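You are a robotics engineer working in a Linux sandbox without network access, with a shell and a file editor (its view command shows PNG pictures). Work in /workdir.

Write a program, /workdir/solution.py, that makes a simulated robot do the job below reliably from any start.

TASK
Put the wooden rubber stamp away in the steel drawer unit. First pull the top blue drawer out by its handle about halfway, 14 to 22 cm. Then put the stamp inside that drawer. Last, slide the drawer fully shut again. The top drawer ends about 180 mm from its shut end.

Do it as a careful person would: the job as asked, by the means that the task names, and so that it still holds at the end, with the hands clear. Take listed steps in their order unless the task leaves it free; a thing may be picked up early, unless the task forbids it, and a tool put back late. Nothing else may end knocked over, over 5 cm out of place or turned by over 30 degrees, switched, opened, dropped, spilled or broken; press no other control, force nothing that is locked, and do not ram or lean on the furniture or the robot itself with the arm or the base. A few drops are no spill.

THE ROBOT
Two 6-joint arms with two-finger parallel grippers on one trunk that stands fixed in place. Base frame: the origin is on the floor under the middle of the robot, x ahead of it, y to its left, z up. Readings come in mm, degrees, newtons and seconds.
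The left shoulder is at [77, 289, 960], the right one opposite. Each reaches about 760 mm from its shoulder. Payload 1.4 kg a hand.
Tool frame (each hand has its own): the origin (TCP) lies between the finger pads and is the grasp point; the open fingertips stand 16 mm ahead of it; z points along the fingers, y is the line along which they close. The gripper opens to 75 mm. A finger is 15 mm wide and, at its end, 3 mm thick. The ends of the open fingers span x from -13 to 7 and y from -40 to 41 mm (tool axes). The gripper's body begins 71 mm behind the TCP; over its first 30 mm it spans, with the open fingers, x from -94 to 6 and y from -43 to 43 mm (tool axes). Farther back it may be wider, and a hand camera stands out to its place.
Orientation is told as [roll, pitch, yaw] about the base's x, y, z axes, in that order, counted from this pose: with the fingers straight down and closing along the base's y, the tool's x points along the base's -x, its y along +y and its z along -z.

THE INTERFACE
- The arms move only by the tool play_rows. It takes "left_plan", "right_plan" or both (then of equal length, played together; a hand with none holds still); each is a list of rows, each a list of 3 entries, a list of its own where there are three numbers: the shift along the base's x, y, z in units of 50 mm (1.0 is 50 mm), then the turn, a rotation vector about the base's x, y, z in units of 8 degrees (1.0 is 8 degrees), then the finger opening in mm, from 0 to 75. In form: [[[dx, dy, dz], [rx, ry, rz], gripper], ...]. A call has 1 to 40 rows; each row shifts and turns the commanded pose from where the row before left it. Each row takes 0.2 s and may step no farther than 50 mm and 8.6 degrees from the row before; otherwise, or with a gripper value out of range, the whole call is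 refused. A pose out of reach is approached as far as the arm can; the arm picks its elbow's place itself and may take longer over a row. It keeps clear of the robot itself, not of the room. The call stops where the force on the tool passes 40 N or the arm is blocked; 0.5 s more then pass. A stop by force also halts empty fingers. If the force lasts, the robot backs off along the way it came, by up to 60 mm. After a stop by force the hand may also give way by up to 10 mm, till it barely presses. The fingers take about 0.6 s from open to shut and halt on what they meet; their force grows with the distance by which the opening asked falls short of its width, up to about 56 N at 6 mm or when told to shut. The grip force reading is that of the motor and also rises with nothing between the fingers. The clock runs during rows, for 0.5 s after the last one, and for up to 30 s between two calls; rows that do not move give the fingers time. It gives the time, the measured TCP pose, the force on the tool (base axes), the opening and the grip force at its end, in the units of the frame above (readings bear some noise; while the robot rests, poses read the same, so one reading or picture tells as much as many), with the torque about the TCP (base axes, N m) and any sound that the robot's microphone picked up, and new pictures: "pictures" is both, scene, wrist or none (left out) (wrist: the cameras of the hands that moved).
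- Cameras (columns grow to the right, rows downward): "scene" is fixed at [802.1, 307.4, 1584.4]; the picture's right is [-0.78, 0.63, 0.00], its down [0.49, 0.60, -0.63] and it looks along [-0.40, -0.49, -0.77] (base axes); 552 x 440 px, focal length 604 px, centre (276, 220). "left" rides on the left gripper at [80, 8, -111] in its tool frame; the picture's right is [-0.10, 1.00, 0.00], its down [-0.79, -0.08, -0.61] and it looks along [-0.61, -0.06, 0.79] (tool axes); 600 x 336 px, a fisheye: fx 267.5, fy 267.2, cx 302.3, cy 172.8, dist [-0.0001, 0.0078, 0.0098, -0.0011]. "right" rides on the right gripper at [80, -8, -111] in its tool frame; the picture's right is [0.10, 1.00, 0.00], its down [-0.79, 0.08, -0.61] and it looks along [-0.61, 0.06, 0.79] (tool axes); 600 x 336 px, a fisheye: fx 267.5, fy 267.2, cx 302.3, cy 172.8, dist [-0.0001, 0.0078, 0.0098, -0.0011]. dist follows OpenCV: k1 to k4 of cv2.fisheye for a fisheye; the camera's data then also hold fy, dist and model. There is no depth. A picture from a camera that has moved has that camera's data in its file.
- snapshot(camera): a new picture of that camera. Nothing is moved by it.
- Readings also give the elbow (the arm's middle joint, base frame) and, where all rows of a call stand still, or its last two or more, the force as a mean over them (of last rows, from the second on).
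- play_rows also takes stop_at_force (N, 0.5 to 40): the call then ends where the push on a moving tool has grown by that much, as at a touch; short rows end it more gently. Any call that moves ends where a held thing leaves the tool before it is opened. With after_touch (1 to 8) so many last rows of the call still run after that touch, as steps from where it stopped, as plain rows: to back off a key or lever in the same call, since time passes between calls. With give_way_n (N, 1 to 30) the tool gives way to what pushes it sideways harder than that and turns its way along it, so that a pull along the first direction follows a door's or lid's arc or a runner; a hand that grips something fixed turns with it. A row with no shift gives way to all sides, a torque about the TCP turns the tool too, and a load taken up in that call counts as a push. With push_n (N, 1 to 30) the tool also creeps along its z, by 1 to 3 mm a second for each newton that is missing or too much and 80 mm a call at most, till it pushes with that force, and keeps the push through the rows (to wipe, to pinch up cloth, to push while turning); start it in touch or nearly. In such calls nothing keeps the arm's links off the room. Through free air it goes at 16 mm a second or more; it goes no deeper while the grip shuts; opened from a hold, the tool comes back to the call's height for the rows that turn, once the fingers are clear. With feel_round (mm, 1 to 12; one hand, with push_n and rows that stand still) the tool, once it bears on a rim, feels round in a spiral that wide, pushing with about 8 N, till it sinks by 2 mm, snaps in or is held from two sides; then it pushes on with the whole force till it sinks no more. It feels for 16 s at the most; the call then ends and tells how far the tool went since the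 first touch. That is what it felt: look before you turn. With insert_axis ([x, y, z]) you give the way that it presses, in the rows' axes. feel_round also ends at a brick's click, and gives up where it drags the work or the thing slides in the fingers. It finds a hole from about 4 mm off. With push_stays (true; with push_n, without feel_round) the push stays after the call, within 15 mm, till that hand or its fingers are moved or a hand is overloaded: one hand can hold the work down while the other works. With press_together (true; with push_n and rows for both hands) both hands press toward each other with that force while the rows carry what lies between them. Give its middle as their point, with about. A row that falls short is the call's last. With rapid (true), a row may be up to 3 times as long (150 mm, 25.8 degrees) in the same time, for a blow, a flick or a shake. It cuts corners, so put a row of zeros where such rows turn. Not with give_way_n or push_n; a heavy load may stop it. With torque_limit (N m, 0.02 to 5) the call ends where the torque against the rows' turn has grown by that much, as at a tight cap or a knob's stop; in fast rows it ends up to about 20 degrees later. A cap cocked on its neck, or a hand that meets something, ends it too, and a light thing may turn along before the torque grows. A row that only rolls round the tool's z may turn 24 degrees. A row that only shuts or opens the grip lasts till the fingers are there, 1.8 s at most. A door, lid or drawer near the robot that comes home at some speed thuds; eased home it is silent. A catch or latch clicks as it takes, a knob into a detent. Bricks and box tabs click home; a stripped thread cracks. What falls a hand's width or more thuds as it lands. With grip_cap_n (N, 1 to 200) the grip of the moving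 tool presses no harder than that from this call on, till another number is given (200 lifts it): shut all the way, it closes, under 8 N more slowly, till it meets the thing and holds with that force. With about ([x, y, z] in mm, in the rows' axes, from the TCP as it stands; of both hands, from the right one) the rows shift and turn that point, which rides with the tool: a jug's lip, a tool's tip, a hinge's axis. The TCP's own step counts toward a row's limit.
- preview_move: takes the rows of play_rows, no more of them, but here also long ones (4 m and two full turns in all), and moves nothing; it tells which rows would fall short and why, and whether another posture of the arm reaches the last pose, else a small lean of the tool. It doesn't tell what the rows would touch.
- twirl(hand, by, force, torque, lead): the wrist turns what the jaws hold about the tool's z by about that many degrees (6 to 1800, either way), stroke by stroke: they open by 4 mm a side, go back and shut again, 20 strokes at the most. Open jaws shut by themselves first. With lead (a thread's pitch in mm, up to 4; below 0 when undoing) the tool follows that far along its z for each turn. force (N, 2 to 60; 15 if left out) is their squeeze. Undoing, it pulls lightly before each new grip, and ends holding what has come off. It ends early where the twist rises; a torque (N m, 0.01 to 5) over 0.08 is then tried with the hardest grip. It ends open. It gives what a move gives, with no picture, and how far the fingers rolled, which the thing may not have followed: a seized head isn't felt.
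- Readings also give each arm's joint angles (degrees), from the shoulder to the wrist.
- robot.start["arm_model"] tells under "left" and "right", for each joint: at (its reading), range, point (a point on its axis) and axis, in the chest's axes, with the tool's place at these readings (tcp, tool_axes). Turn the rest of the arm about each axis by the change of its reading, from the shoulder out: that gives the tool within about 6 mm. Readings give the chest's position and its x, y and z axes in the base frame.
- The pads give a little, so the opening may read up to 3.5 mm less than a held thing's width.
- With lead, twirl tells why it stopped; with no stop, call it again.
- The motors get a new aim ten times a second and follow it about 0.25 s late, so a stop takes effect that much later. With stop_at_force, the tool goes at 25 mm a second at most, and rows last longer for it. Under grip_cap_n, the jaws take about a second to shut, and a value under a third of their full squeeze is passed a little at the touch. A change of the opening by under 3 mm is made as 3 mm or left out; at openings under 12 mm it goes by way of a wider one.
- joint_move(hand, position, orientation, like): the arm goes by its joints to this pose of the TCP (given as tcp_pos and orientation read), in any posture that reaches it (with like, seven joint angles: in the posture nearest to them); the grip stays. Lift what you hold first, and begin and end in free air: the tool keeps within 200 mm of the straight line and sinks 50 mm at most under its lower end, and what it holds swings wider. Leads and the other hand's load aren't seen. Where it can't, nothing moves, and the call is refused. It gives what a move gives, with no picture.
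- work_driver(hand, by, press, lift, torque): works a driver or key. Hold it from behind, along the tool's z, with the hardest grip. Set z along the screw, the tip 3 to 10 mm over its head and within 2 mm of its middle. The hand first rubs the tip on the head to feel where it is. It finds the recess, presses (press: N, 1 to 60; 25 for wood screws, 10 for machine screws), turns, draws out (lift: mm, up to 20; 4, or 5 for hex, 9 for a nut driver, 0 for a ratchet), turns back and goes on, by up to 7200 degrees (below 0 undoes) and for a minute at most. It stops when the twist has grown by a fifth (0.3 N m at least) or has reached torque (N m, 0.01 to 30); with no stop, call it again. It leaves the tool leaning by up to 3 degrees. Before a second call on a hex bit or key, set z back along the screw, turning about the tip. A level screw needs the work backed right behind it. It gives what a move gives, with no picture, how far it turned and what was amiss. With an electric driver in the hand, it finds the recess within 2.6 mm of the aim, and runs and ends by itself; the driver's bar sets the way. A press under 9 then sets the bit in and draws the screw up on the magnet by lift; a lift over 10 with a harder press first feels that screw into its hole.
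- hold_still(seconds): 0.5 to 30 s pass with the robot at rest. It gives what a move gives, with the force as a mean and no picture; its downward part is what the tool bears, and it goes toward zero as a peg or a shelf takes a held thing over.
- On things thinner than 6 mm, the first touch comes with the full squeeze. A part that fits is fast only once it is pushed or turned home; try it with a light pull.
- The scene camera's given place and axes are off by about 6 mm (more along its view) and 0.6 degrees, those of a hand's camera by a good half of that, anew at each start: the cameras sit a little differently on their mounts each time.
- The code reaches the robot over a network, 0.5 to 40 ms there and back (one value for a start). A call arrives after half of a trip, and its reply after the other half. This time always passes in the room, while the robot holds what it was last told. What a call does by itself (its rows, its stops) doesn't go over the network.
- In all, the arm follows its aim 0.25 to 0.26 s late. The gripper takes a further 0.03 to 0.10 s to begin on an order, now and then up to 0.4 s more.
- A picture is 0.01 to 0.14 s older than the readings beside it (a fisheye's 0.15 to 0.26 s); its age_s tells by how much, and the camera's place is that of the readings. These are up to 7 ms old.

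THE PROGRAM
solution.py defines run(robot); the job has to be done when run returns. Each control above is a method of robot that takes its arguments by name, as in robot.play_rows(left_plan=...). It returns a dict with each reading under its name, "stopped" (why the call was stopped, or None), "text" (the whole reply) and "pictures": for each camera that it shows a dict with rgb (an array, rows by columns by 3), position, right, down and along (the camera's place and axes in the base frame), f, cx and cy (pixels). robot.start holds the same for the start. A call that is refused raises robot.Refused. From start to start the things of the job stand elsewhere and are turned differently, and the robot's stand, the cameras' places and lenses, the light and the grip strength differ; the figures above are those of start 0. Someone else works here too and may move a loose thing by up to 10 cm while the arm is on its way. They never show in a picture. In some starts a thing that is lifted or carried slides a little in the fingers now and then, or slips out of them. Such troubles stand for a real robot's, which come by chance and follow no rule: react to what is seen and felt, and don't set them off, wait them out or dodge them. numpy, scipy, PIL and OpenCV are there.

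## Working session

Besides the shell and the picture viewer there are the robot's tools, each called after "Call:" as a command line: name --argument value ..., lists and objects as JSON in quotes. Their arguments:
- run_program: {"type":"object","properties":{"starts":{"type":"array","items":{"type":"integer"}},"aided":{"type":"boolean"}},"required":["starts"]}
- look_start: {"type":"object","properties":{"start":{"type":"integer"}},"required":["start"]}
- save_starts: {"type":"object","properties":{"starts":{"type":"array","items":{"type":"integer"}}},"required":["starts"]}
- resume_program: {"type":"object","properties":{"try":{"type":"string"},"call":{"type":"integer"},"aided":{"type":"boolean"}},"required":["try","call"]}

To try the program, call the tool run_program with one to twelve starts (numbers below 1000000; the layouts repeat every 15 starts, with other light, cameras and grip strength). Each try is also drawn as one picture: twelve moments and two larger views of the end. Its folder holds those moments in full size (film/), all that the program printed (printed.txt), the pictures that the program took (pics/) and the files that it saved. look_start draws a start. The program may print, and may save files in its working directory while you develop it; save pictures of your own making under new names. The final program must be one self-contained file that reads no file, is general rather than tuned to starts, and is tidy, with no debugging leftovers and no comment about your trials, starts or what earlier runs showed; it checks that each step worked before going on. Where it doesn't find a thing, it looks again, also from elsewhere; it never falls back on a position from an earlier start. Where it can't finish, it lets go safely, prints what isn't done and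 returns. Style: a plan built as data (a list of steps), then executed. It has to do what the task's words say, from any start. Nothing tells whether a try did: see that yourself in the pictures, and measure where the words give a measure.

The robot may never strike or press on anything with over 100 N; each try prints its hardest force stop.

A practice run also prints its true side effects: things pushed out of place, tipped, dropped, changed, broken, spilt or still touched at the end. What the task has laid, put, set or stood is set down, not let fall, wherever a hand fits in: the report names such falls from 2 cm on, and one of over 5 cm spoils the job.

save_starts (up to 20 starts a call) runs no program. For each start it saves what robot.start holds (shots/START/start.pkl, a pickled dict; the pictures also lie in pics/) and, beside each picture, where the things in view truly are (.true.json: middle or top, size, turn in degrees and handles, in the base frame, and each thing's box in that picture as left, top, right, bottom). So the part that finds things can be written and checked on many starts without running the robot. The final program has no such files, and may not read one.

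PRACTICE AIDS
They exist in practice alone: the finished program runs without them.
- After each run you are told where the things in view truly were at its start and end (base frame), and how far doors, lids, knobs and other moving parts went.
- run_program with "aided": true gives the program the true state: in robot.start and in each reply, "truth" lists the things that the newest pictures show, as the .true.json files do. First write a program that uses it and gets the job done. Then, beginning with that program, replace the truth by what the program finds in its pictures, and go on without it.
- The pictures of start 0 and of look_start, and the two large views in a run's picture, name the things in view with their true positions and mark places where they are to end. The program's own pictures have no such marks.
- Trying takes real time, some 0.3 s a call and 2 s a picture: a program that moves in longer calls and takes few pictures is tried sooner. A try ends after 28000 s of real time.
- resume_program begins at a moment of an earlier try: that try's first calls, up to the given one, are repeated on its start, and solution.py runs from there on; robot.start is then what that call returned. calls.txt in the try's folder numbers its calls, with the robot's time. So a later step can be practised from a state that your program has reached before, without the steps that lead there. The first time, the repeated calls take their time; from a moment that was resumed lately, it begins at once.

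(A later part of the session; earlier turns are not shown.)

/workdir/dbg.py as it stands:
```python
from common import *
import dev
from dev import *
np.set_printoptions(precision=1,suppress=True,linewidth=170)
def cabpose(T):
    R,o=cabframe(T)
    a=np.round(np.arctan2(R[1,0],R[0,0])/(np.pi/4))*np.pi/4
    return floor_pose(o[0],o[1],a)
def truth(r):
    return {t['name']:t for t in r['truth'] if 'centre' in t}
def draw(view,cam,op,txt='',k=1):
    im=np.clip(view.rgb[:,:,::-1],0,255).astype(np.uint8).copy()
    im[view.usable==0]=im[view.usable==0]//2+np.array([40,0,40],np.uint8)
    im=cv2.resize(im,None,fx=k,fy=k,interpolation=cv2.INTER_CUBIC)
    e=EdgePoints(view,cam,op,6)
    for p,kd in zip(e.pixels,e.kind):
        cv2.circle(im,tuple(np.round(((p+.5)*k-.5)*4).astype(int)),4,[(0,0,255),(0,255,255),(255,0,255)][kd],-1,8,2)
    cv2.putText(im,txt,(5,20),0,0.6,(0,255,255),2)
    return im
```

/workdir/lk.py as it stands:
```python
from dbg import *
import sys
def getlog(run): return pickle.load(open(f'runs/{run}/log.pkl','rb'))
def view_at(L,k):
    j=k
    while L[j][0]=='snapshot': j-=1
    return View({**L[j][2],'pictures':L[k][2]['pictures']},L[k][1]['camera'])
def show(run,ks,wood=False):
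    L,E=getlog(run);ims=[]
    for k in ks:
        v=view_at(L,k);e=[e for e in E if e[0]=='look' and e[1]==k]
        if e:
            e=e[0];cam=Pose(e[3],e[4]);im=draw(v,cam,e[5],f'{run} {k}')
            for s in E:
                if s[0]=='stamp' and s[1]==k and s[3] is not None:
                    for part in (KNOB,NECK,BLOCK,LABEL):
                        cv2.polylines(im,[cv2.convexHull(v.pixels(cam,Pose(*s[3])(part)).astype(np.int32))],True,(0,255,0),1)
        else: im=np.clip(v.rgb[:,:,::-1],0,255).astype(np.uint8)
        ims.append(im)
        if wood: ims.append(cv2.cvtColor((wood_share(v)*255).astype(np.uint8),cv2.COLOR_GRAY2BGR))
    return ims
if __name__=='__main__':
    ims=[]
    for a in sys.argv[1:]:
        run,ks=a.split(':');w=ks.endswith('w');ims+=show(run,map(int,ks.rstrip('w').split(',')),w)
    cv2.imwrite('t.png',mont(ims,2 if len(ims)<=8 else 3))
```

Call:
run_program --starts '[654156,268851,778821,376963,834811,724994,989220,883388,776847,684700,968126,556787]'

```text
start 654156: the program ran to its end; ended at 172 s after 90 calls; force stops 0; side effects: none; picture: runs/015_start654156/film.png
truly, at the start (base frame, mm): top drawer middle [567.0, 80.0, 593.0], slid to 0.0 (shut 0.0, open 360.0); rubber stamp middle [491.0, -40.0, 784.0], turned 155.0 degrees; spray bottle trigger middle [693.0, 255.0, 970.0], turned to -0.0 degrees (shut 0.0, open 20.0); red reject tray middle [720.0, 80.0, 780.0], turned -90.0 degrees
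truly, at the end (base frame, mm): top drawer middle [567.0, 80.0, 593.0], slid to -0.0 (shut 0.0, open 360.0); spray bottle trigger middle [693.0, 255.0, 970.0], turned to -0.0 degrees (shut 0.0, open 20.0)
truly, parts that move: top drawer slides from 0 (shut) to 360 (open) mm: 0 at the start, 0 to 161.3 on the way, -0 at the end; spray bottle trigger turns from 0 (shut) to 20 (open) degrees: -0 at the start, -0 to -0 on the way, -0 at the end; middle drawer slides from 0 (shut) to 360 (open) mm: 0 at the start, 0 to 0 on the way, 0 at the end
The stamp is in the top drawer, and the drawer is shut.

start 268851: the program ran to its end; ended at 242 s after 115 calls; force stops 0; side effects: none; picture: runs/015_start268851/film.png
truly, at the start (base frame, mm): top drawer middle [567.0, 80.0, 593.0], slid to 0.0 (shut 0.0, open 360.0); rubber stamp middle [491.0, -40.0, 784.0], turned 155.0 degrees; spray bottle trigger middle [693.0, 255.0, 970.0], turned to -0.0 degrees (shut 0.0, open 20.0); spray bottle middle [730.0, 255.0, 880.0], turned 0.0 degrees; red reject tray middle [720.0, 80.0, 780.0], turned -90.0 degrees
truly, at the end (base frame, mm): top drawer middle [402.0, 80.0, 593.0], slid to 164.3 (shut 0.0, open 360.0); rubber stamp middle [366.0, -49.0, 584.0], turned 96.0 degrees; top drawer top [476.0, 80.0, 545.0], turned -90.0 degrees; trim ring middle [356.0, 125.0, 551.0], turned -90.0 degrees; trim ring middle [356.0, 40.0, 551.0], turned -90.0 degrees; trim ring middle [356.0, 210.0, 551.0], turned -90.0 degrees; handle cover middle [485.0, 70.0, 546.0], turned 0.0 degrees; handle cover middle [485.0, 140.0, 546.0], turned 0.0 degrees; handle cover middle [485.0, 210.0, 546.0], turned 0.0 degrees; red reject tray middle [720.0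, 80.0, 780.0], turned -90.0 degrees; spray bottle trigger middle [693.0, 255.0, 970.0], turned to -0.0 degrees (shut 0.0, open 20.0); spray bottle middle [730.0, 255.0, 880.0], turned 0.0 degrees
truly, parts that move: top drawer slides from 0 (shut) to 360 (open) mm: 0 at the start, 0 to 164.5 on the way, 164.3 at the end; spray bottle trigger turns from 0 (shut) to 20 (open) degrees: -0 at the start, -0 to -0 on the way, -0 at the end; middle drawer slides from 0 (shut) to 360 (open) mm: 0 at the start, 0 to 0 on the way, 0 at the end
slide the drawer shut: the handle isn't seen
slide the drawer shut: the handle isn't seen
slide the drawer shut: the handle isn't seen
Not done: slide the drawer shut; take the hands clear.

start 778821: the program ran to its end; ended at 257 s after 119 calls; force stops 0; side effects: none; picture: runs/015_start778821/film.png
truly, at the start (base frame, mm): top drawer middle [567.0, 80.0, 593.0], slid to 0.0 (shut 0.0, open 360.0); rubber stamp middle [491.0, -40.0, 784.0], turned 155.0 degrees; spray bottle trigger middle [693.0, 255.0, 970.0], turned to -0.0 degrees (shut 0.0, open 20.0); spray bottle middle [730.0, 255.0, 880.0], turned 0.0 degrees; red reject tray middle [720.0, 80.0, 780.0], turned -90.0 degrees
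truly, at the end (base frame, mm): top drawer middle [567.0, 80.0, 593.0], slid to -0.0 (shut 0.0, open 360.0); spray bottle trigger middle [693.0, 255.0, 970.0], turned to -0.0 degrees (shut 0.0, open 20.0)
truly, parts that move: top drawer slides from 0 (shut) to 360 (open) mm: 0 at the start, 0 to 159.6 on the way, -0 at the end; spray bottle trigger turns from 0 (shut) to 20 (open) degrees: -0 at the start, -0 to -0 on the way, -0 at the end; middle drawer slides from 0 (shut) to 360 (open) mm: 0 at the start, 0 to 0 on the way, 0 at the end
slide the drawer shut: the handle isn't seen
slide the drawer shut: the handle isn't seen
The stamp is in the top drawer, and the drawer is shut.

start 376963: the program ran to its end; ended at 163 s after 93 calls; force stops 0; side effects: none; picture: runs/015_start376963/film.png
truly, at the start (base frame, mm): top drawer middle [617.0, -70.0, 593.0], slid to 0.0 (shut 0.0, open 360.0); rubber stamp middle [621.0, -100.0, 784.0], turned -95.0 degrees
truly, at the end (base frame, mm): top drawer middle [617.0, -70.0, 593.0], slid to -0.0 (shut 0.0, open 360.0); rubber stamp middle [575.0, 59.0, 596.0], turned -35.0 degrees
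truly, parts that move: top drawer slides from 0 (shut) to 360 (open) mm: 0 at the start, 0 to 176.8 on the way, -0 at the end; middle drawer slides from 0 (shut) to 360 (open) mm: 0 at the start, 0 to 0 on the way, 0 at the end; spray bottle trigger turns from 0 (shut) to 20 (open) degrees: -0 at the start, -0 to -0 on the way, -0 at the end; kitchen scale tare button slides from 0 (shut) to 2 (open) mm: -0 at the start, -0 to -0 on the way, -0 at the end
The stamp is in the top drawer, and the drawer is shut.

start 834811: the program ran to its end; ended at 214 s after 103 calls; force stops 0; side effects: none; picture: runs/015_start834811/film.png
truly, at the start (base frame, mm): top drawer middle [617.0, 30.0, 593.0], slid to 0.0 (shut 0.0, open 360.0); rubber stamp middle [584.0, -84.0, 784.0], turned 114.0 degrees; spray bottle trigger middle [737.0, 205.0, 970.0], turned to -0.0 degrees (shut 0.0, open 20.0)
truly, at the end (base frame, mm): top drawer middle [617.0, 30.0, 593.0], slid to -0.0 (shut 0.0, open 360.0)
truly, parts that move: top drawer slides from 0 (shut) to 360 (open) mm: 0 at the start, 0 to 184.8 on the way, -0 at the end; spray bottle trigger turns from 0 (shut) to 20 (open) degrees: -0 at the start, -0 to -0 on the way, -0 at the end; middle drawer slides from 0 (shut) to 360 (open) mm: 0 at the start, 0 to 0 on the way, 0 at the end
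slide the drawer shut: the handle isn't seen
The stamp is in the top drawer, and the drawer is shut.

start 724994: the program ran to its end; ended at 179 s after 86 calls; force stops 0; side effects: none; picture: runs/015_start724994/film.png
truly, at the start (base frame, mm): top drawer middle [563.0, -167.0, 593.0], slid to 0.0 (shut 0.0, open 360.0); rubber stamp middle [634.0, -151.0, 784.0], turned 86.0 degrees
truly, at the end (base frame, mm): top drawer middle [563.0, -167.0, 593.0], slid to -0.0 (shut 0.0, open 360.0); rubber stamp middle [463.0, -205.0, 584.0], turned 111.0 degrees
truly, parts that move: top drawer slides from 0 (shut) to 360 (open) mm: 0 at the start, 0 to 181.6 on the way, -0 at the end; middle drawer slides from 0 (shut) to 360 (open) mm: 0 at the start, 0 to 0 on the way, 0 at the end; spray bottle trigger turns from 0 (shut) to 20 (open) degrees: -0 at the start, -0 to -0 on the way, -0 at the end
The stamp is in the top drawer, and the drawer is shut.

start 989220: the program ran to its end; ended at 160 s after 86 calls; force stops 0; side effects: none; picture: runs/015_start989220/film.png
truly, at the start (base frame, mm): top drawer middle [528.0, -203.0, 593.0], slid to 0.0 (shut 0.0, open 360.0); rubber stamp middle [583.0, -106.0, 784.0], turned -62.0 degrees
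truly, at the end (base frame, mm): top drawer middle [528.0, -203.0, 593.0], slid to -0.0 (shut 0.0, open 360.0); red reject tray middle [678.0, -411.0, 780.0], turned -135.0 degrees
truly, parts that move: top drawer slides from 0 (shut) to 360 (open) mm: 0 at the start, 0 to 174 on the way, -0 at the end; middle drawer slides from 0 (shut) to 360 (open) mm: 0 at the start, 0 to 0 on the way, 0 at the end; spray bottle trigger turns from 0 (shut) to 20 (open) degrees: -0 at the start, -0 to -0 on the way, -0 at the end
The stamp is in the top drawer, and the drawer is shut.

start 883388: the program ran to its end; ended at 175 s after 82 calls; force stops 0; side effects: none; picture: runs/015_start883388/film.png
truly, at the start (base frame, mm): top drawer middle [528.0, -203.0, 593.0], slid to 0.0 (shut 0.0, open 360.0); rubber stamp middle [619.0, -179.0, 784.0], turned 143.0 degrees
truly, at the end (base frame, mm): top drawer middle [528.0, -203.0, 593.0], slid to -0.0 (shut 0.0, open 360.0)
truly, parts that move: top drawer slides from 0 (shut) to 360 (open) mm: 0 at the start, 0 to 177.1 on the way, -0 at the end; middle drawer slides from 0 (shut) to 360 (open) mm: 0 at the start, 0 to 0 on the way, 0 at the end; spray bottle trigger turns from 0 (shut) to 20 (open) degrees: -0 at the start, -0 to -0 on the way, -0 at the end; kitchen scale tare button slides from 0 (shut) to 2 (open) mm: -0 at the start, -0 to -0 on the way, -0 at the end
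The stamp is in the top drawer, and the drawer is shut.

start 776847: the program ran to its end; ended at 164 s after 88 calls; force stops 0; side effects: none; picture: runs/015_start776847/film.png
truly, at the start (base frame, mm): top drawer middle [493.0, -167.0, 593.0], slid to 0.0 (shut 0.0, open 360.0); rubber stamp middle [349.0, -171.0, 784.0], turned -17.0 degrees; red reject tray middle [607.0, -412.0, 780.0], turned -135.0 degrees; spray bottle trigger middle [711.0, -269.0, 970.0], turned to -0.0 degrees (shut 0.0, open 20.0); spray bottle middle [737.0, -295.0, 880.0], turned -45.0 degrees
truly, at the end (base frame, mm): top drawer middle [493.0, -167.0, 593.0], slid to -0.0 (shut 0.0, open 360.0); red reject tray middle [607.0, -412.0, 780.0], turned -135.0 degrees; spray bottle trigger middle [711.0, -269.0, 970.0], turned to -0.0 degrees (shut 0.0, open 20.0)
truly, parts that move: top drawer slides from 0 (shut) to 360 (open) mm: 0 at the start, 0 to 181.2 on the way, -0 at the end; spray bottle trigger turns from 0 (shut) to 20 (open) degrees: -0 at the start, -0 to -0 on the way, -0 at the end; middle drawer slides from 0 (shut) to 360 (open) mm: 0 at the start, 0 to 0 on the way, 0 at the end
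The stamp is in the top drawer, and the drawer is shut.

start 684700: the program ran to its end; ended at 176 s after 86 calls; force stops 0; side effects: none; picture: runs/015_start684700/film.png
truly, at the start (base frame, mm): top drawer middle [528.0, -132.0, 593.0], slid to 0.0 (shut 0.0, open 360.0); rubber stamp middle [381.0, -121.0, 784.0], turned -124.0 degrees
truly, at the end (base frame, mm): top drawer middle [528.0, -132.0, 593.0], slid to -0.0 (shut 0.0, open 360.0); rubber stamp middle [422.0, -179.0, 584.0], turned -35.0 degrees; red reject tray middle [658.0, -361.0, 780.0], turned -135.0 degrees
truly, parts that move: top drawer slides from 0 (shut) to 360 (open) mm: 0 at the start, 0 to 181.4 on the way, -0 at the end; middle drawer slides from 0 (shut) to 360 (open) mm: 0 at the start, 0 to 0 on the way, 0 at the end; spray bottle trigger turns from 0 (shut) to 20 (open) degrees: -0 at the start, -0 to -0 on the way, -0 at the end
The stamp is in the top drawer, and the drawer is shut.

start 968126: the program ran to its end; ended at 159 s after 78 calls; force stops 0; side effects: none; picture: runs/015_start968126/film.png
truly, at the start (base frame, mm): top drawer middle [280.0, -467.0, 593.0], slid to 0.0 (shut 0.0, open 360.0); rubber stamp middle [282.0, -448.0, 784.0], turned -4.0 degrees; spray bottle trigger middle [455.0, -612.0, 970.0], turned to -0.0 degrees (shut 0.0, open 20.0); red reject tray middle [280.0, -638.0, 780.0], turned -180.0 degrees; spray bottle middle [455.0, -648.0, 880.0], turned -90.0 degrees
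truly, at the end (base frame, mm): top drawer middle [280.0, -467.0, 593.0], slid to -0.0 (shut 0.0, open 360.0); rubber stamp middle [358.0, -425.0, 596.0], turned 27.0 degrees; spray bottle trigger middle [455.0, -612.0, 970.0], turned to -0.0 degrees (shut 0.0, open 20.0); spray bottle middle [455.0, -648.0, 880.0], turned -90.0 degrees; red reject tray middle [280.0, -638.0, 780.0], turned -180.0 degrees
truly, parts that move: top drawer slides from 0 (shut) to 360 (open) mm: 0 at the start, 0 to 184.1 on the way, -0 at the end; spray bottle trigger turns from 0 (shut) to 20 (open) degrees: -0 at the start, -0 to -0 on the way, -0 at the end; middle drawer slides from 0 (shut) to 360 (open) mm: 0 at the start, 0 to 0 on the way, 0 at the end
The stamp is in the top drawer, and the drawer is shut.

start 556787: the program ran to its end; ended at 169 s after 86 calls; force stops 0; side effects: none; picture: runs/015_start556787/film.png
truly, at the start (base frame, mm): top drawer middle [556.0, 104.0, 593.0], slid to 0.0 (shut 0.0, open 360.0); rubber stamp middle [622.0, 197.0, 784.0], turned -60.0 degrees; kitchen scale tare button middle [416.0, 480.0, 769.0], slid to -0.0 (shut 0.0, open 2.0); kitchen scale middle [438.0, 580.0, 759.0], turned -45.0 degrees; ink pad middle [322.0, 710.0, 758.0], turned -45.0 degrees; spray bottle trigger middle [623.0, 418.0, 970.0], turned to -0.0 degrees (shut 0.0, open 20.0); spray bottle middle [649.0, 444.0, 880.0], turned 45.0 degrees; belt start button middle [528.0, 763.0, 813.0], slid to -0.0 (shut 0.0, open 4.0); belt stop button middle [568.0, 723.0, 813.0], slid to -0.0 (shut 0.0, open 4.0); sponge middle [301.0, 866.0, 766.0]; handle cover middle [68.0, 851.0, 781.0], turned -45.0 degrees
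truly, at the end (base frame, mm): top drawer middle [556.0, 104.0, 593.0], slid to -0.0 (shut 0.0, open 360.0); spray bottle trigger middle [623.0, 418.0, 970.0], turned to -0.0 degrees (shut 0.0, open 20.0); kitchen scale middle [438.0, 580.0, 759.0], turned -45.0 degrees; ink pad middle [322.0, 710.0, 758.0], turned -45.0 degrees; spray bottle middle [649.0, 444.0, 880.0], turned 45.0 degrees; belt stop button middle [568.0, 723.0, 813.0], slid to -0.0 (shut 0.0, open 4.0); belt start button middle [528.0, 763.0, 813.0], slid to -0.0 (shut 0.0, open 4.0); belt speed dial middle [621.0, 686.0, 819.0], turned to 0.0 degrees (shut 0.0, open 180.0)
truly, parts that move: top drawer slides from 0 (shut) to 360 (open) mm: 0 at the start, 0 to 181.8 on the way, -0 at the end; kitchen scale tare button slides from 0 (shut) to 2 (open) mm: -0 at the start, -0 to -0 on the way, -0 at the end; spray bottle trigger turns from 0 (shut) to 20 (open) degrees: -0 at the start, -0 to -0 on the way, -0 at the end; belt start button slides from 0 (shut) to 4 (open) mm: -0 at the start, -0 to -0 on the way, -0 at the end; belt stop button slides from 0 (shut) to 4 (open) mm: -0 at the start, -0 to -0 on the way, -0 at the end; belt speed dial turns from 0 (shut) to 180 (open) degrees: 0 at the start, 0 to 0 on the way, 0 at the end; middle drawer slides from 0 (shut) to 360 (open) mm: 0 at the start, 0 to 0 on the way, 0 at the end
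The stamp is in the top drawer, and the drawer is shut.
```

```bash
cd /workdir && export OMP_NUM_THREADS=1; grep -c leant runs/015*/trace.txt; grep -n "heard\|reach" runs/015*/trace.txt | cut -c1-200; for r in 268851 834811; do echo == $r; sed -n '/plan_push/,$p' runs/015_start$r/trace.txt | cut -c1-170; done
```

```text
runs/015_start268851/trace.txt:0
runs/015_start376963/trace.txt:0
runs/015_start556787/trace.txt:0
runs/015_start654156/trace.txt:0
runs/015_start684700/trace.txt:0
runs/015_start724994/trace.txt:0
runs/015_start776847/trace.txt:0
runs/015_start778821/trace.txt:0
runs/015_start834811/trace.txt:0
runs/015_start883388/trace.txt:0
runs/015_start968126/trace.txt:0
runs/015_start989220/trace.txt:0
runs/015_start268851/trace.txt:29:26 l t47.4 at [171.9   4.2 628.3] lag [-23.8   4.7  -0.7] 4.4d F [-3.8  1.   0.3] w 34.3 op None out of reach ["left hand out of reach, approached as far as the arm c
runs/015_start376963/trace.txt:27:24 l t43.3 at [192.    6.2 631. ] lag [-21.7   6.2   3.2] 4.5d F [-4.3  3.8 -1.3] w 34.2 op None out of reach ["left hand out of reach, approached as far as the arm c
runs/015_start724994/trace.txt:104:80 r t157.1 at [ 14.9 -35.3 614.4] lag [27.3  0.7 -8.5] 3.5d F [6.6 0.5 1.2] w 0.0 op None  ['heard: thud']
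runs/015_start776847/trace.txt:108:82 l t148.2 at [  4.7 -33.  614.7] lag [21.5  0.9 -8.2] 5.0d F [ 5.7 -0.5  4.2] w 0.0 op None  ['heard: thud']
runs/015_start778821/trace.txt:149:113 l t237.1 at [ 10.5   1.2 618.4] lag [17.3  1.2 -4.3] 3.3d F [ 5.8 -1.2  3.8] w 0.0 op None  ['heard: thud']
runs/015_start834811/trace.txt:125:97 r t194.7 at [  8.1  -2.6 622.6] lag [18.7 -3.1 -0.2] 3.4d F [ 5.6 -0.6  3.2] w 0.0 op None  ['heard: thud']
runs/015_start883388/trace.txt:22:20 r t40.8 at [198.3  -3.1 667.7] lag [-2.3 -2.3  4.7] 0.6d F [-0.1  2.1  3.7] w 33.9 op None out of reach ["right hand out of reach, approached as far as the arm can
runs/015_start989220/trace.txt:101:80 r t140.3 at [  5. -34. 620.] lag [18.9  1.  -2.8] 2.8d F [4.4 0.6 0. ] w 0.0 op None  ['heard: thud']
== 268851
  plan_push ['left', -1.0, -8.0, 10.0, 0.0, 27.8, 0.0] 1.2s
  route 6.8s
77 l t139.8 at [175.8  15.  704.8] lag [-7.9  3.4  3.6] 0.9d F [-1.8 -0.3  1.4] w 0.0 op None  
78 l t140.6 at [176.6  14.3 704.3] lag [-7.2  2.7  3.1] 0.8d F [-0.5 -0.5  1.3] w 0.0 op None  
  LOOK 79 False n19 s0.29 m0.33 op 165.4 true None shift [ 6.8 -8.   0.9] twist [1.  2.9 2.5] 5.7s
  plan_push ['left', -1.0, -8.0, 10.0, 0.0, 27.8, 0.0] 0.0s
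80 l t147.9 at [187.8   5.6 667.5] lag [-7.9  2.7  3.5] 0.5d F [-0.6 -0.5  1.3] w 0.0 op None  
81 l t148.7 at [187.8   5.6 667.5] lag [-7.9  2.7  3.5] 0.5d F [-0.9  0.6  1.1] w 0.0 op None  
  LOOK 82 False n73 s0.73 m0.73 op 165.4 true None shift [ 6.8 -8.   0.9] twist [1.  2.9 2.5] 3.5s
PRINT slide the drawer shut: the handle isn't seen
83 l t152.9 at [184.    6.7 668.6] lag [-3.8  1.1  1.1] 0.2d F [ 1.9 -1.3  1.3] w 0.0 op None  
84 l t153.9 at [180.7   7.4 680.1] lag [-1.  -2.1 -4.9] 0.9d F [-0.1  0.6 -3.3] w 0.0 op None  
85 l t154.6 at [180.5   7.2 680. ] lag [-1.2 -2.3 -5. ] 1.0d F [-0.3  0.3 -2. ] w 0.0 op None  
  LOOK 86 False n73 s0.73 m0.73 op 165.4 true None shift [ 6.8 -8.   0.9] twist [1.  2.9 2.5] 3.4s
  plan_view ['left', (array([ 65.4, -16.5, 840. ]), 'z', [-0.24, 0.09, -0.97], 'x', [0.91, -0.33, -0.26])] 0.1s
  route 7.5s
87 l t169.8 at [ 64.4 -19.9 835.3] lag [-1.  -3.4 -4.7] 1.5d F [-2.5  0.6 -1.6] w 0.0 op None  
88 l t170.6 at [ 64.4 -19.9 835.3] lag [-1.  -3.4 -4.7] 1.5d F [-1.9 -0.4 -2.1] w 0.0 op None  
  LOOK 89 True n146 s0.81 m0.79 op 166.6 true None shift [  4.5 -10.2   1.5] twist [2.1 1.6 2.5] 1.4s
  plan_push ['left', -1.0, -8.0, 10.0, -35.0, 27.8, 0.0] 1.1s
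  route 5.7s
90 l t182.5 at [178.7 -21.3 702.3] lag [-6.2  2.   1.1] 0.8d F [-1.4  1.6 -0.4] w 0.0 op None  
91 l t183.3 at [179.  -21.1 702.2] lag [-5.9  2.2  1. ] 0.7d F [-0.1 -1.3  1.9] w 0.0 op None  
  LOOK 92 False n64 s0.72 m0.75 op 166.6 true None shift [  4.5 -10.2   1.5] twist [2.1 1.6 2.5] 2.6s
  plan_push ['left', -1.0, -8.0, 10.0, -35.0, 27.8, 0.0] 0.0s
93 l t187.5 at [187.9 -28.7 669.5] lag [-7.8  3.   3.4] 0.4d F [-0.1 -0.5  1. ] w 0.0 op None  
94 l t188.2 at [187.9 -28.7 669.5] lag [-7.8  3.   3.4] 0.4d F [-1.2  0.1  1.5] w 0.0 op None  
  LOOK 95 False n54 s0.73 m0.73 op 166.6 true None shift [  4.5 -10.2   1.5] twist [2.1 1.6 2.5] 2.9s
PRINT slide the drawer shut: the handle isn't seen
96 l t191.9 at [184.4 -28.  670. ] lag [-3.5  0.6  0.5] 0.1d F [ 1.  -1.9  0.6] w 0.0 op None  
97 l t192.8 at [180.8 -27.6 681.9] lag [-1.5 -2.1 -3.1] 0.6d F [ 0.3 -0.5 -2.5] w 0.0 op None  
98 l t193.6 at [180.9 -27.6 681.8] lag [-1.4 -2.1 -3.2] 0.6d F [ 0.4 -0.5 -1.4] w 0.0 op None  
  LOOK 99 False n62 s0.76 m0.76 op 166.6 true None shift [  4.5 -10.2   1.5] twist [2.1 1.6 2.5] 2.7s
  plan_view ['left', (array([  92.4, -125.5,  840. ]), 'z', [-0.13, 0.22, -0.97], 'x', [0.48, -0.84, -0.26])] 0.0s
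  route 5.6s
100 l t204.9 at [  85.7 -123.   837.8] lag [-6.7  2.5 -2.2] 0.5d F [-0.3  1.2 -1.5] w 0.0 op None  
101 l t205.7 at [  85.8 -123.   837.8] lag [-6.6  2.5 -2.2] 0.5d F [-1.5  2.3 -0.4] w 0.0 op None  
  LOOK 102 True n125 s0.82 m0.72 op 165.0 true None shift [ 0.8 -7.9 -0.6] twist [1.7 2.2 2.7] 1.7s
  plan_push ['left', -1.0, -8.0, 10.0, 0.0, 27.8, 0.0] 1.3s
  route 6.1s
103 l t217.6 at [178.   10.8 704.2] lag [-5.3 -0.8  3. ] 0.3d F [ 2.  -5.   3.3] w 0.0 op None  
104 l t218.4 at [178.   10.8 704.2] lag [-5.3 -0.8  3. ] 0.3d F [ 0.5 -2.8  1.6] w 0.0 op None  
  LOOK 105 False n76 s0.71 m0.74 op 165.0 true None shift [ 0.8 -7.9 -0.6] twist [1.7 2.2 2.7] 3.7s
  plan_push ['left', -1.0, -8.0, 10.0, 0.0, 27.8, 0.0] 0.0s
106 l t223.7 at [185.1   7.9 667.9] lag [-8.4  1.5  3.9] 0.6d F [ 0.1 -0.4  1.9] w 0.0 op None  
107 l t224.4 at [185.2   7.9 667.9] lag [-8.3  1.5  3.9] 0.6d F [-0.3  0.1  2.3] w 0.0 op None  
  LOOK 108 False n24 s0.34 m0.37 op 165.0 true None shift [ 0.8 -7.9 -0.6] twist [1.7 2.2 2.7] 3.0s
PRINT slide the drawer shut: the handle isn't seen
109 l t228.2 at [181.    7.7 668.5] lag [-4.2 -0.2  0.6] 0.1d F [ 1.8 -0.4  0.1] w 0.0 op None  
110 l t229.2 at [176.1   6.9 681. ] lag [-2.7 -3.5 -3.6] 0.8d F [ 0.7  0.3 -2.3] w 0.0 op None  
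111 l t229.9 at [176.1   6.9 681. ] lag [-2.7 -3.5 -3.6] 0.8d F [ 1.3 -0.4 -1.8] w 0.0 op None  
  LOOK 112 False n12 s0.25 m0.23 op 165.0 true None shift [ 0.8 -7.9 -0.6] twist [1.7 2.2 2.7] 2.7s
  plan_view ['left', (array([ 65.4, -16.5, 840. ]), 'z', [-0.24, 0.09, -0.97], 'x', [0.91, -0.33, -0.26])] 0.0s
  route 5.1s
113 l t241.4 at [ 62.7 -15.3 837. ] lag [-2.7  1.2 -3. ] 1.0d F [-2.4  2.2 -1.9] w 0.0 op None  
114 l t242.2 at [ 62.6 -15.5 836.9] lag [-2.8  1.  -3.1] 1.0d F [-2.8  1.9 -1.1] w 0.0 op None  
  LOOK 115 True n154 s0.83 m0.81 op 166.1 true None shift [ 4.9 -8.5  1.4] twist [2.1 1.4 2.3] 1.5s
PRINT Not done: slide the drawer shut; take the hands clear.
== 834811
  plan_push ['right', 1.0, 2.0, 10.0, 0.0, 19.0, 0.0] 1.3s
  route 7.1s
70 r t135.0 at [208.2 -14.3 700. ] lag [-0.4 -2.6  2.7] 0.6d F [2.1 7.  3. ] w 0.0 op None  
71 r t135.8 at [208.2 -14.5 700.1] lag [-0.4 -2.8  2.8] 0.7d F [0.3 3.8 1.8] w 0.0 op None  
  LOOK 72 False n71 s0.68 m0.68 op 187.3 true None shift [  4.1 -12.8   4.5] twist [0.5 3.5 0.1] 3.9s
  plan_push ['right', 1.0, 2.0, 10.0, 0.0, 19.0, 0.0] 0.0s
73 r t141.2 at [208.6  -7.3 663.9] lag [ 0.7 -4.5  3.9] 0.6d F [1.4 2.9 2.7] w 0.0 op None  
74 r t141.9 at [208.6  -7.3 664. ] lag [ 0.7 -4.5  4. ] 0.6d F [0.1 1.6 2.1] w 0.0 op None  
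  LOOK 75 False n81 s0.72 m0.72 op 187.3 true None shift [  4.1 -12.8   4.5] twist [0.5 3.5 0.1] 4.9s
PRINT slide the drawer shut: the handle isn't seen
76 r t147.6 at [209.   -7.6 663.9] lag [ 0.4 -0.3 -0.1] 0.1d F [-0.3 -1.3 -0.3] w 0.0 op None  
77 r t148.5 at [210.4  -6.7 675.8] lag [ 0.8  3.7 -5.6] 0.8d F [-1.  -1.2 -3.5] w 0.0 op None  
78 r t149.2 at [210.5  -6.7 675.7] lag [ 0.9  3.7 -5.7] 0.8d F [-1.2 -0.8 -2.6] w 0.0 op None  
  LOOK 79 False n64 s0.64 m0.64 op 187.3 true None shift [  4.1 -12.8   4.5] twist [0.5 3.5 0.1] 5.4s
  plan_view ['right', (array([ 65.4,  16.5, 840. ]), 'z', [-0.24, -0.09, -0.97], 'x', [0.91, 0.33, -0.26])] 0.0s
  route 6.2s
80 r t164.1 at [ 68.   15.  833.3] lag [ 2.6 -1.6 -6.7] 1.0d F [ 1.8  0.  -1.5] w 0.0 op None  
81 r t164.8 at [ 67.9  15.  833.4] lag [ 2.5 -1.6 -6.6] 0.9d F [-2.2 -1.9 -0.7] w 0.0 op None  
  LOOK 82 True n142 s0.88 m0.71 op 184.7 true None shift [ -0.2 -10.4  -3. ] twist [0.3 3.2 0.8] 1.7s
  plan_push ['right', 1.0, 2.0, 10.0, 0.0, 19.0, 0.0] 1.3s
  route 0.0s
83 r t170.9 at [206.9 -20.9 754. ] lag [-1.   0.3  2.6] 0.7d F [1.9 4.8 1.1] w 0.0 op None  
84 r t171.7 at [206.9 -20.9 754.1] lag [-1.   0.3  2.7] 0.7d F [1.4 5.  1.3] w 0.0 op None  
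  LOOK 85 True n118 s0.78 m0.72 op 184.3 true None shift [  5.  -14.5 -11.6] twist [-1.1  3.6  1.1] 1.3s
  plan_push ['right', 1.0, 2.0, 10.0, 0.0, 19.0, 0.0] 0.0s
86 r t174.7 at [205.8 -17.9 701. ] lag [-0.8 -6.   6.5] 1.1d F [ 0.6 -0.4  2.3] w 0.0 op None  
87 r t175.5 at [206.7  -9.4 695.1] lag [ 0.2 -2.4  3.6] 0.4d F [ 0.2 -0.7  1.5] w 0.0 op None  
88 r t176.2 at [206.7  -9.3 695.1] lag [ 0.2 -2.3  3.6] 0.4d F [-0.5 -1.7  0.7] w 0.0 op None  
  LOOK 89 True n79 s0.71 m0.70 op 184.1 true None shift [  6.2 -13.3 -10.5] twist [-0.8  3.9  1.5] 0.8s
  plan_push ['right', 1.0, 2.0, 10.0, 0.0, 19.0, 0.0] 0.0s
90 r t178.6 at [206.1  -3.7 664.2] lag [ 2.1 -0.5  5. ] 0.2d F [2.1 2.9 2.5] w 0.0 op None  
91 r t179.3 at [206.1  -3.7 664.2] lag [ 2.1 -0.5  5. ] 0.2d F [1.8 3.1 1.7] w 0.0 op None  
  LOOK 92 False n61 s0.64 m0.64 op 184.1 true None shift [  6.2 -13.3 -10.5] twist [-0.8  3.9  1.5] 2.0s
  plan_push ['right', 1.0, 2.0, 10.0, 0.0, 19.0, 0.0] 0.0s
93 r t182.8 at [203.2  -0.1 628.7] lag [ 2.2 -1.2  5.3] 0.1d F [1.9 5.8 4.5] w 0.0 op None  
94 r t186.5 at [ 39.8  -2.3 622.5] lag [17.6 -2.9 -0.3] 3.4d F [9.2 6.8 5.4] w 0.0 op None  
95 r t188.1 at [ 23.   -2.4 622.5] lag [17.6 -2.9 -0.3] 3.2d F [6.9 4.1 5.3] w 0.0 op None  
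96 r t191.4 at [ 14.1  -2.4 622.3] lag [16.7 -2.9 -0.5] 3.2d F [8.3 6.4 5.8] w 0.0 op None  
97 r t194.7 at [  8.1  -2.6 622.6] lag [18.7 -3.1 -0.2] 3.4d F [ 5.6 -0.6  3.2] w 0.0 op None  ['heard: thud']
98 r t198.0 at [  7.5  -2.5 623. ] lag [26.1 -3.   0.2] 4.9d F [10.8  4.   5.8] w 0.0 op None  
99 r t199.9 at [ 24.1   2.6 620. ] lag [ 2.7  5.1 -8. ] 1.2d F [-3.6 -5.6 -3.2] w 0.0 op None  
100 r t201.4 at [ 45.4  -6.2 659.2] lag [-0.6  0.7 -7.4] 0.6d F [-3.4 -4.2 -2.1] w 0.0 op None  
101 r t202.2 at [ 45.4  -6.1 659.1] lag [-0.6  0.8 -7.5] 0.6d F [-3.7 -4.9 -3.8] w 0.0 op None  
  LOOK 102 True n184 s0.77 m0.85 op -2.6 true None shift [ 1.9 -9.2 -4.6] twist [-0.5  2.3  1.1] 1.7s
  route 5.0s
103 r t214.1 at [ 120.2  468.1 1013.8] lag [-2.6  3.3 -0.8] 0.8d F [-2.7  1.3  1.7] w 0.0 op None  
PRINT The stamp is in the top drawer, and the drawer is shut.
```

```bash
cd /workdir && cat src/b_view.py src/c_unit.py
```

```text
# ---------------------------------------------------------------- pictures

def sample(image, pixels):
    """Bilinear values of an image at pixels of any shape (..., 2)."""
    flat = pixels.reshape(-1, 2).astype(np.float32)
    count = len(flat)
    padded = np.zeros((-(-max(count, 1) // 512) * 512, 2), np.float32)
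    padded[:count] = flat
    values = cv2.remap(image, padded.reshape(-1, 512, 2), None, cv2.INTER_LINEAR)
    return values.reshape(len(padded), -1)[:count].reshape(pixels.shape[:-1] + image.shape[2:])


def hand_outline(width):
    """Convex parts of the gripper, as corners in the tool frame."""
    section = [(7, 0, 17), (-13, 0, 17), (7, 4, 17), (-13, 4, 17), (10, 0, -70), (10, 26, -70), (10, 26, -54),
               (-92, 0, -70), (-92, 0, -54), (-92, 26, -70), (-92, 26, -54)]
    fingers = [np.array([(x, side * (width / 2 + y), z) for x, y, z in section]) for side in (1, -1)]
    rails = [np.array(list(itertools.product((-94, 10), (y, y + 25), (-60, -125)))) for y in range(-50, 50, 25)]
    return fingers + rails


class View:
    """A picture with its lens, its colour maps and the pixels that show the room."""

    def __init__(self, reading, camera):
        picture = reading["pictures"][camera]
        self.name = camera
        self.focal = np.array([picture["f"], picture.get("fy", picture["f"])])
        self.centre = np.array([picture["cx"], picture["cy"]])
        self.dist = picture["dist"] if picture.get("model") == "fisheye" else None
        axes = np.array([picture["right"], picture["down"], picture["along"]], float).T
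        self.camera = Pose(picture["position"], Rotation.from_matrix(axes).as_matrix())
        self.rgb = self._balanced(np.asarray(picture["rgb"], np.float32))
        self.usable = np.ones(self.rgb.shape[:2], np.uint8)
        self.pixel_grid = np.dstack(np.indices(self.usable.shape)[::-1])
        self.tool = self.mount = None
        if camera in HANDS:
            self.tool = tool_pose(reading, camera)
            self.mount = self.tool.inverse() @ self.camera
            self._mask_hand(reading[camera + "_width"])
        self.usable[behind_platform(self.camera.p, self.rays(self.pixel_grid) @ self.camera.R.T)] = 0
        red, green, blue = cv2.split(np.log(cv2.GaussianBlur(self.rgb, (0, 0), 0.7) + 8))
        self.light = np.log(self.rgb.mean(2) + 8)
        self.blue_red, self.blue_green, self.green_red = blue - red, blue - green, green - red

    @staticmethod
    def _balanced(rgb):
        """The picture without the colour cast of its bright, nearly grey parts."""
        pixels = rgb[::3, ::3].reshape(-1, 3)
        grey = pixels[(pixels.min(1) > 80) & (pixels.max(1) < 250) & (pixels.min(1) > 0.82 * pixels.max(1))]
        if len(grey) < 300:
            return rgb
        grey = grey[grey.sum(1) >= np.percentile(grey.sum(1), 60)]
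        cast = np.median(grey / grey.mean(1, keepdims=True), 0)
        return rgb / cast.astype(np.float32)

    def _mask_hand(self, width):
        to_camera = self.mount.inverse()
        for corners in hand_outline(width):
            pixels = self.project(to_camera(corners))
            cv2.fillConvexPoly(self.usable, cv2.convexHull(np.round(pixels).astype(np.int32)), 0)
        self.usable[np.linalg.norm(self.pixel_grid - self.centre, axis=-1) > 1.07 * self.focal[0]] = 0
        self.usable = cv2.erode(self.usable, np.ones((9, 9), np.uint8))

    def _stretch(self, angle):
        return 1 + sum(k * angle ** (2 * n + 2) for n, k in enumerate(self.dist))

    def project(self, points):
        """Pixels of points given in the camera's axes."""
        if self.dist is None:
            return self.centre + self.focal * points[..., :2] / np.maximum(points[..., 2:], 1e-3)
        radius = np.hypot(points[..., 0], points[..., 1]) + 1e-9
        angle = np.minimum(np.arctan2(radius, points[..., 2]), 1.6)
        return self.centre + self.focal * points[..., :2] * (angle * self._stretch(angle) / radius)[..., None]

    def rays(self, pixels):
        """Unit rays, in the camera's axes, through pixels."""
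        flat = (np.asarray(pixels, float) - self.centre) / self.focal
        if self.dist is None:
            return unit(np.concatenate([flat, np.ones_like(flat[..., :1])], -1))
        radius = np.linalg.norm(flat, axis=-1, keepdims=True) + 1e-9
        angle = radius
        for _ in range(4):
            angle = radius / self._stretch(angle)
        return np.concatenate([flat / radius * np.sin(angle), np.cos(angle)], -1)

    def pixels(self, camera, points):
        """Pixels of points given in the frame in which the camera has the pose `camera`."""
        return self.project((points - camera.p) @ camera.R)

    def shows(self, pixels):
        return sample(self.usable, pixels) > 0


# ---------------------------------------------------------------- finding the drawer unit

LIGHT, BLUE, STEEL = range(3)


def unit_edges():
    """The unit's visible edges: (from, to, inner side, colour map, seen face, unseen face, moves)."""
    none, edges = np.zeros(3), []

    def rectangle(middle, one, two, face, kind, moves):
        for across, along in ((one, two), (-one, two), (two, one), (-two, one)):
            edges.append((middle + across - along, middle + across + along, -unit(across), kind, face, none, moves))

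    def outline(corners, moves, skipped):
        middle, half = (corners[0] + corners[1]) / 2, (corners[1] - corners[0]) / 2
        for seen, unseen in itertools.permutations((EX, -EX, EY, -EY, EZ, -EZ), 2):
            if seen @ unseen == 0 and not any(max(seen @ face, unseen @ face) > 0 for face in skipped):
                at, along = middle + (seen + unseen) * half, np.cross(seen, unseen) * half
                edges.append((at - along, at + along, -unseen, BLUE, seen, unseen, moves))

    rectangle(np.array([(SLAB_FRONT + SLAB_BACK) / 2, 0, TOP_Z]), EX * (SLAB_FRONT - SLAB_BACK) / 2,
              EY * SLAB_HALF, EZ, LIGHT, False)
    lip = np.array([SLAB_FRONT, 0, SLAB_Z])
    edges.append((lip - EY * FRONT_HALF, lip + EY * FRONT_HALF, EZ, LIGHT, EX, none, False))
    rim = np.array([FRONT_U, 0, PANEL_TOP])
    edges.append((rim - EY * FRONT_HALF, rim + EY * FRONT_HALF, -EX, LIGHT, unit(EX), -EZ, True))
    outline(unit_boxes(0)[2], True, [-EZ])
    outline(unit_boxes(0)[3], False, [EZ])
    for label_z, bar_z in ((LABEL_Z, BAR_Z), (MID_LABEL_Z, MID_BAR_Z), (LOW_LABEL_Z, LOW_BAR_Z)):
        moves = bar_z == BAR_Z
        rectangle(np.array([FRONT_U, 0, label_z]), EY * LABEL_HALF_V, EZ * LABEL_HALF_Z, EX, LIGHT, moves)
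        bars = [((0, 12 - BAR_HALF, bar_z), (0, BAR_HALF - 12, bar_z))]
        bars += [((FRONT_U + 6, v, bar_z), (-12, v, bar_z)) for v in (-BAR_HALF, BAR_HALF)]
        for ends in np.array(bars, float):
            edges += [(*ends, none, STEEL, none, none, moves), (*ends[::-1], none, STEEL, none, none, moves)]
    return edges


class EdgePoints:
    """Points along the unit's edges that a view shows, with their pixels and inward normals."""

    def __init__(self, view, camera, opening, spacing):
        parts = []
        for start, end, inner, kind, seen, unseen, moves in unit_edges():
            if moves and kind == LIGHT and unseen.any() and opening < 40:
                continue
            start, end = start + EX * opening * moves, end + EX * opening * moves
            sight = unit(camera.p - (start + end) / 2)
            if (seen.any() and sight @ seen < 0.04) or (unseen.any() and sight @ unseen > 0):
                continue
            length = np.linalg.norm(end - start)
            shares = (np.arange(60) + 0.5) / 60
            line = start + shares[:, None] * (end - start)
            pixels = view.pixels(camera, line)
            run = np.r_[0, np.cumsum(np.minimum(np.linalg.norm(np.diff(pixels, axis=0), axis=1), 60))]
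            count = int(np.clip(run[-1] / spacing, 2, 60))
            points = start + np.interp((np.arange(count) + 0.5) / count * run[-1], run, shares)[:, None] * (end - start)
            along = np.tile((end - start) / length, (count, 1))
            inward = np.tile(inner, (count, 1))
            if kind == STEEL:
                inward = unit(np.cross(along, points - camera.p))
                points = points - BAR_RADIUS * inward
            parts.append(np.c_[points, along, inward, np.full(count, kind), np.full(count, moves)])
        table = np.vstack(parts) if parts else np.zeros((0, 11))
        points = table[:, :3]
        pixels = view.pixels(camera, points)
        keep = view.shows(pixels) & ((points - camera.p) @ camera.R[:, 2] > 10)
        for low, high in unit_boxes(opening) + well_walls(opening) + [well_floor(opening)]:
            keep &= ray_box(camera.p, points - camera.p, low + 0.5, high - 0.5)[0] > 1
        table = table[keep]
        self.points, self.pixels = points[keep], pixels[keep]
        self.kind, self.moves = table[:, 9].astype(int), table[:, 10] > 0
        along = unit(view.pixels(camera, self.points + table[:, 3:6]) - self.pixels)
        inward = view.pixels(camera, self.points + table[:, 6:9]) - self.pixels
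        across = along[:, ::-1] * (1, -1)
        self.normals = across * np.sign((across * inward).sum(1))[:, None]


class Match(collections.namedtuple("Match", "camera opening fitting moves")):
    """A fit's result: for each edge point, how well it fits (0 to 1) and whether it is on the top drawer."""

    def score(self, points=slice(None)):
        """The number of points that fit, times their share."""
        return self.fitting[points].sum() ** 2 / max(len(self.fitting[points]), 1)

    def share(self, points=slice(None)):
        return self.fitting[points].sum() / max(len(self.fitting[points]), 1)

    def places_camera(self):
        return self.score() > 18 and self.share() > 0.4

    def measures_opening(self):
        parts = (self.moves, ~self.moves)
        return self.places_camera() and all(self.score(part) > 3 and self.share(part) > 0.25 for part in parts)


class UnitFit:
    """Fits the camera's pose in the unit's frame, and the drawer's opening, to the edges in a view."""

    def __init__(self, view):
        self.view = view
        self.maps = np.dstack([view.light / 0.35, np.clip(view.blue_green, -0.1, 0.35) / 0.25,
                               -np.clip(view.green_red + 0.5 * view.blue_green, 0, 0.6) / 0.25])
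        self.slopes = {}

    def _slopes(self, blur):
        """Column and row slopes of each map, scaled so that a clear step gives about one."""
        if blur not in self.slopes:
            smooth = cv2.GaussianBlur(self.maps, (0, 0), blur) * (2.5 * (blur ** 2 + 1) ** 0.5)
            inside = cv2.erode(self.view.usable, np.ones((3, 3), np.uint8))[..., None]
            self.slopes[blur] = [cv2.Sobel(smooth, cv2.CV_32F, *order, scale=1 / 8) * inside
                                 for order in ((1, 0), (0, 1))]
        return self.slopes[blur]

    def _response(self, edges, pixels, blur):
        """How clearly the expected step shows at pixels (..., points, 2)."""
        index = np.arange(len(edges.kind))
        across, down = (sample(slope, pixels)[..., index, edges.kind] for slope in self._slopes(blur))
        normal_x, normal_y = edges.normals.T
        return across * normal_x + down * normal_y - 0.5 * np.abs(across * normal_y - down * normal_x)

    def _pivot(self, camera):
        return camera.p if self.view.mount is None else (camera @ self.view.mount.inverse()).p

    def _shifted_pixels(self, edges, camera, steps):
        """Pixels of the edge points for each of many steps of (shift, turn, opening)."""
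        pivot, turns = self._pivot(camera), turn(steps[:, 3:6])
        places = turns @ (camera.p - pivot) + pivot + steps[:, :3]
        points = edges.points + (steps[:, 6:] * edges.moves)[..., None] * EX
        return self.view.project((points - places[:, None]) @ (turns @ camera.R))

    def _offset(self, camera, opening, guess):
        return np.r_[self._pivot(camera) - self._pivot(guess[0]), turn_between(guess[0].R, camera.R), opening - guess[1]]

    def search(self, guess, spread, seed):
        """A random search that narrows in on the best match, from blurred maps to sharp ones."""
        random = np.random.default_rng(seed)
        camera, opening = guess
        scatter = np.diag(spread ** 2)
        for blur in (7, 7, 5, 5, 3, 3, 2, 2)[2 * (seed % 3):]:
            edges = EdgePoints(self.view, camera, opening, 12)
            if len(edges.kind) < 10:
                break
            steps = random.multivariate_normal(np.zeros(7), scatter, 700)
            steps[0] = 0
            match = np.tanh(np.maximum(self._response(edges, self._shifted_pixels(edges, camera, steps), blur), 0))
            stray = (((steps + self._offset(camera, opening, guess)) / spread) ** 2).sum(1)
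            best = steps[np.argsort(0.002 * stray - match.mean(1))[:25]]
            step = best[:8].mean(0)
            scatter = 0.75 * np.cov(best.T) + 0.15 * scatter
            camera, opening = camera.nudged(step, self._pivot(camera)), opening + step[6]
        return camera, opening

    def matches(self, edges, reach):
        """For each edge point, how far along its normal the picture's edge lies, and how clear it is."""
        offsets = np.arange(-reach, reach + 0.25, 0.5)
        response = self._response(edges, edges.pixels + offsets[:, None, None] * edges.normals, 1)
        best = (np.tanh(response / 2) * np.exp(-0.5 * (offsets[:, None] / reach) ** 2)).argmax(0)
        index = np.arange(len(best))
        for _ in range(3):
            near = np.clip(best + np.array([[0], [-1], [1]]), 0, len(offsets) - 1)
            best = near[response[near, index].argmax(0), index]
        clear = np.clip((response[best, index] - 0.15) / 0.45, 0, 1) * (np.abs(offsets[best]) < reach)
        return offsets[best], clear

    def polish(self, camera, opening, guess, spread):
        """Least squares on the nearest edges."""
        probes = np.diag([0.5, 0.5, 0.5, 0.002, 0.002, 0.002, 0.5])
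        for reach in (6, 5, 4, 3, 3, 3):
            edges = EdgePoints(self.view, camera, opening, 6)
            if len(edges.kind) < 10:
                return Match(camera, opening, 0.0 * edges.kind, edges.moves)
            offsets, clear = self.matches(edges, reach)
            moved = self._shifted_pixels(edges, camera, probes) - edges.pixels
            slopes = (moved * edges.normals).sum(-1).T / np.diag(probes)
            step = np.zeros(7)
            for _ in range(4):
                weights = 0.3 * clear / (1 + ((offsets - slopes @ step) / (reach / 3)) ** 2) ** 2
                system = (slopes.T * weights) @ slopes + np.diag(spread ** -2.0)
                pull = slopes.T @ (weights * offsets) - self._offset(camera, opening, guess) / spread ** 2
                step = np.linalg.solve(system, pull)
            camera, opening = camera.nudged(step, self._pivot(camera)), opening + step[6]
        return Match(camera, opening, clear * np.exp(-0.5 * ((offsets - slopes @ step) / 1.2) ** 2), edges.moves)

    def scan(self, camera):
        """The opening at which the top drawer's edges show best from this camera pose."""
        def clearness(opening):
            edges = EdgePoints(self.view, camera, opening, 12)
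            return np.tanh(np.maximum(self._response(edges, edges.pixels, 2), 0)) @ edges.moves

        return max(np.arange(0, 280, 4.0), key=clearness)

    def solve(self, camera, opening, shift, degrees, slide, tries=3):
        """The best fit near a guess that may be off by about `shift`, `degrees` and `slide`."""
        guess, spread = (camera, opening), np.r_[[shift] * 3, [np.radians(degrees)] * 3, max(slide, 0.01)]
        starts = [guess] + [self.search(guess, spread, seed) for seed in range(tries)]
        return max((self.polish(*start, guess, spread) for start in starts), key=Match.score)
```

```bash
cd /workdir && export OMP_NUM_THREADS=1; python lk.py 015_start268851:79,82,92,95,105,108 015_start834811:72,75
```

```text
(no output)
```

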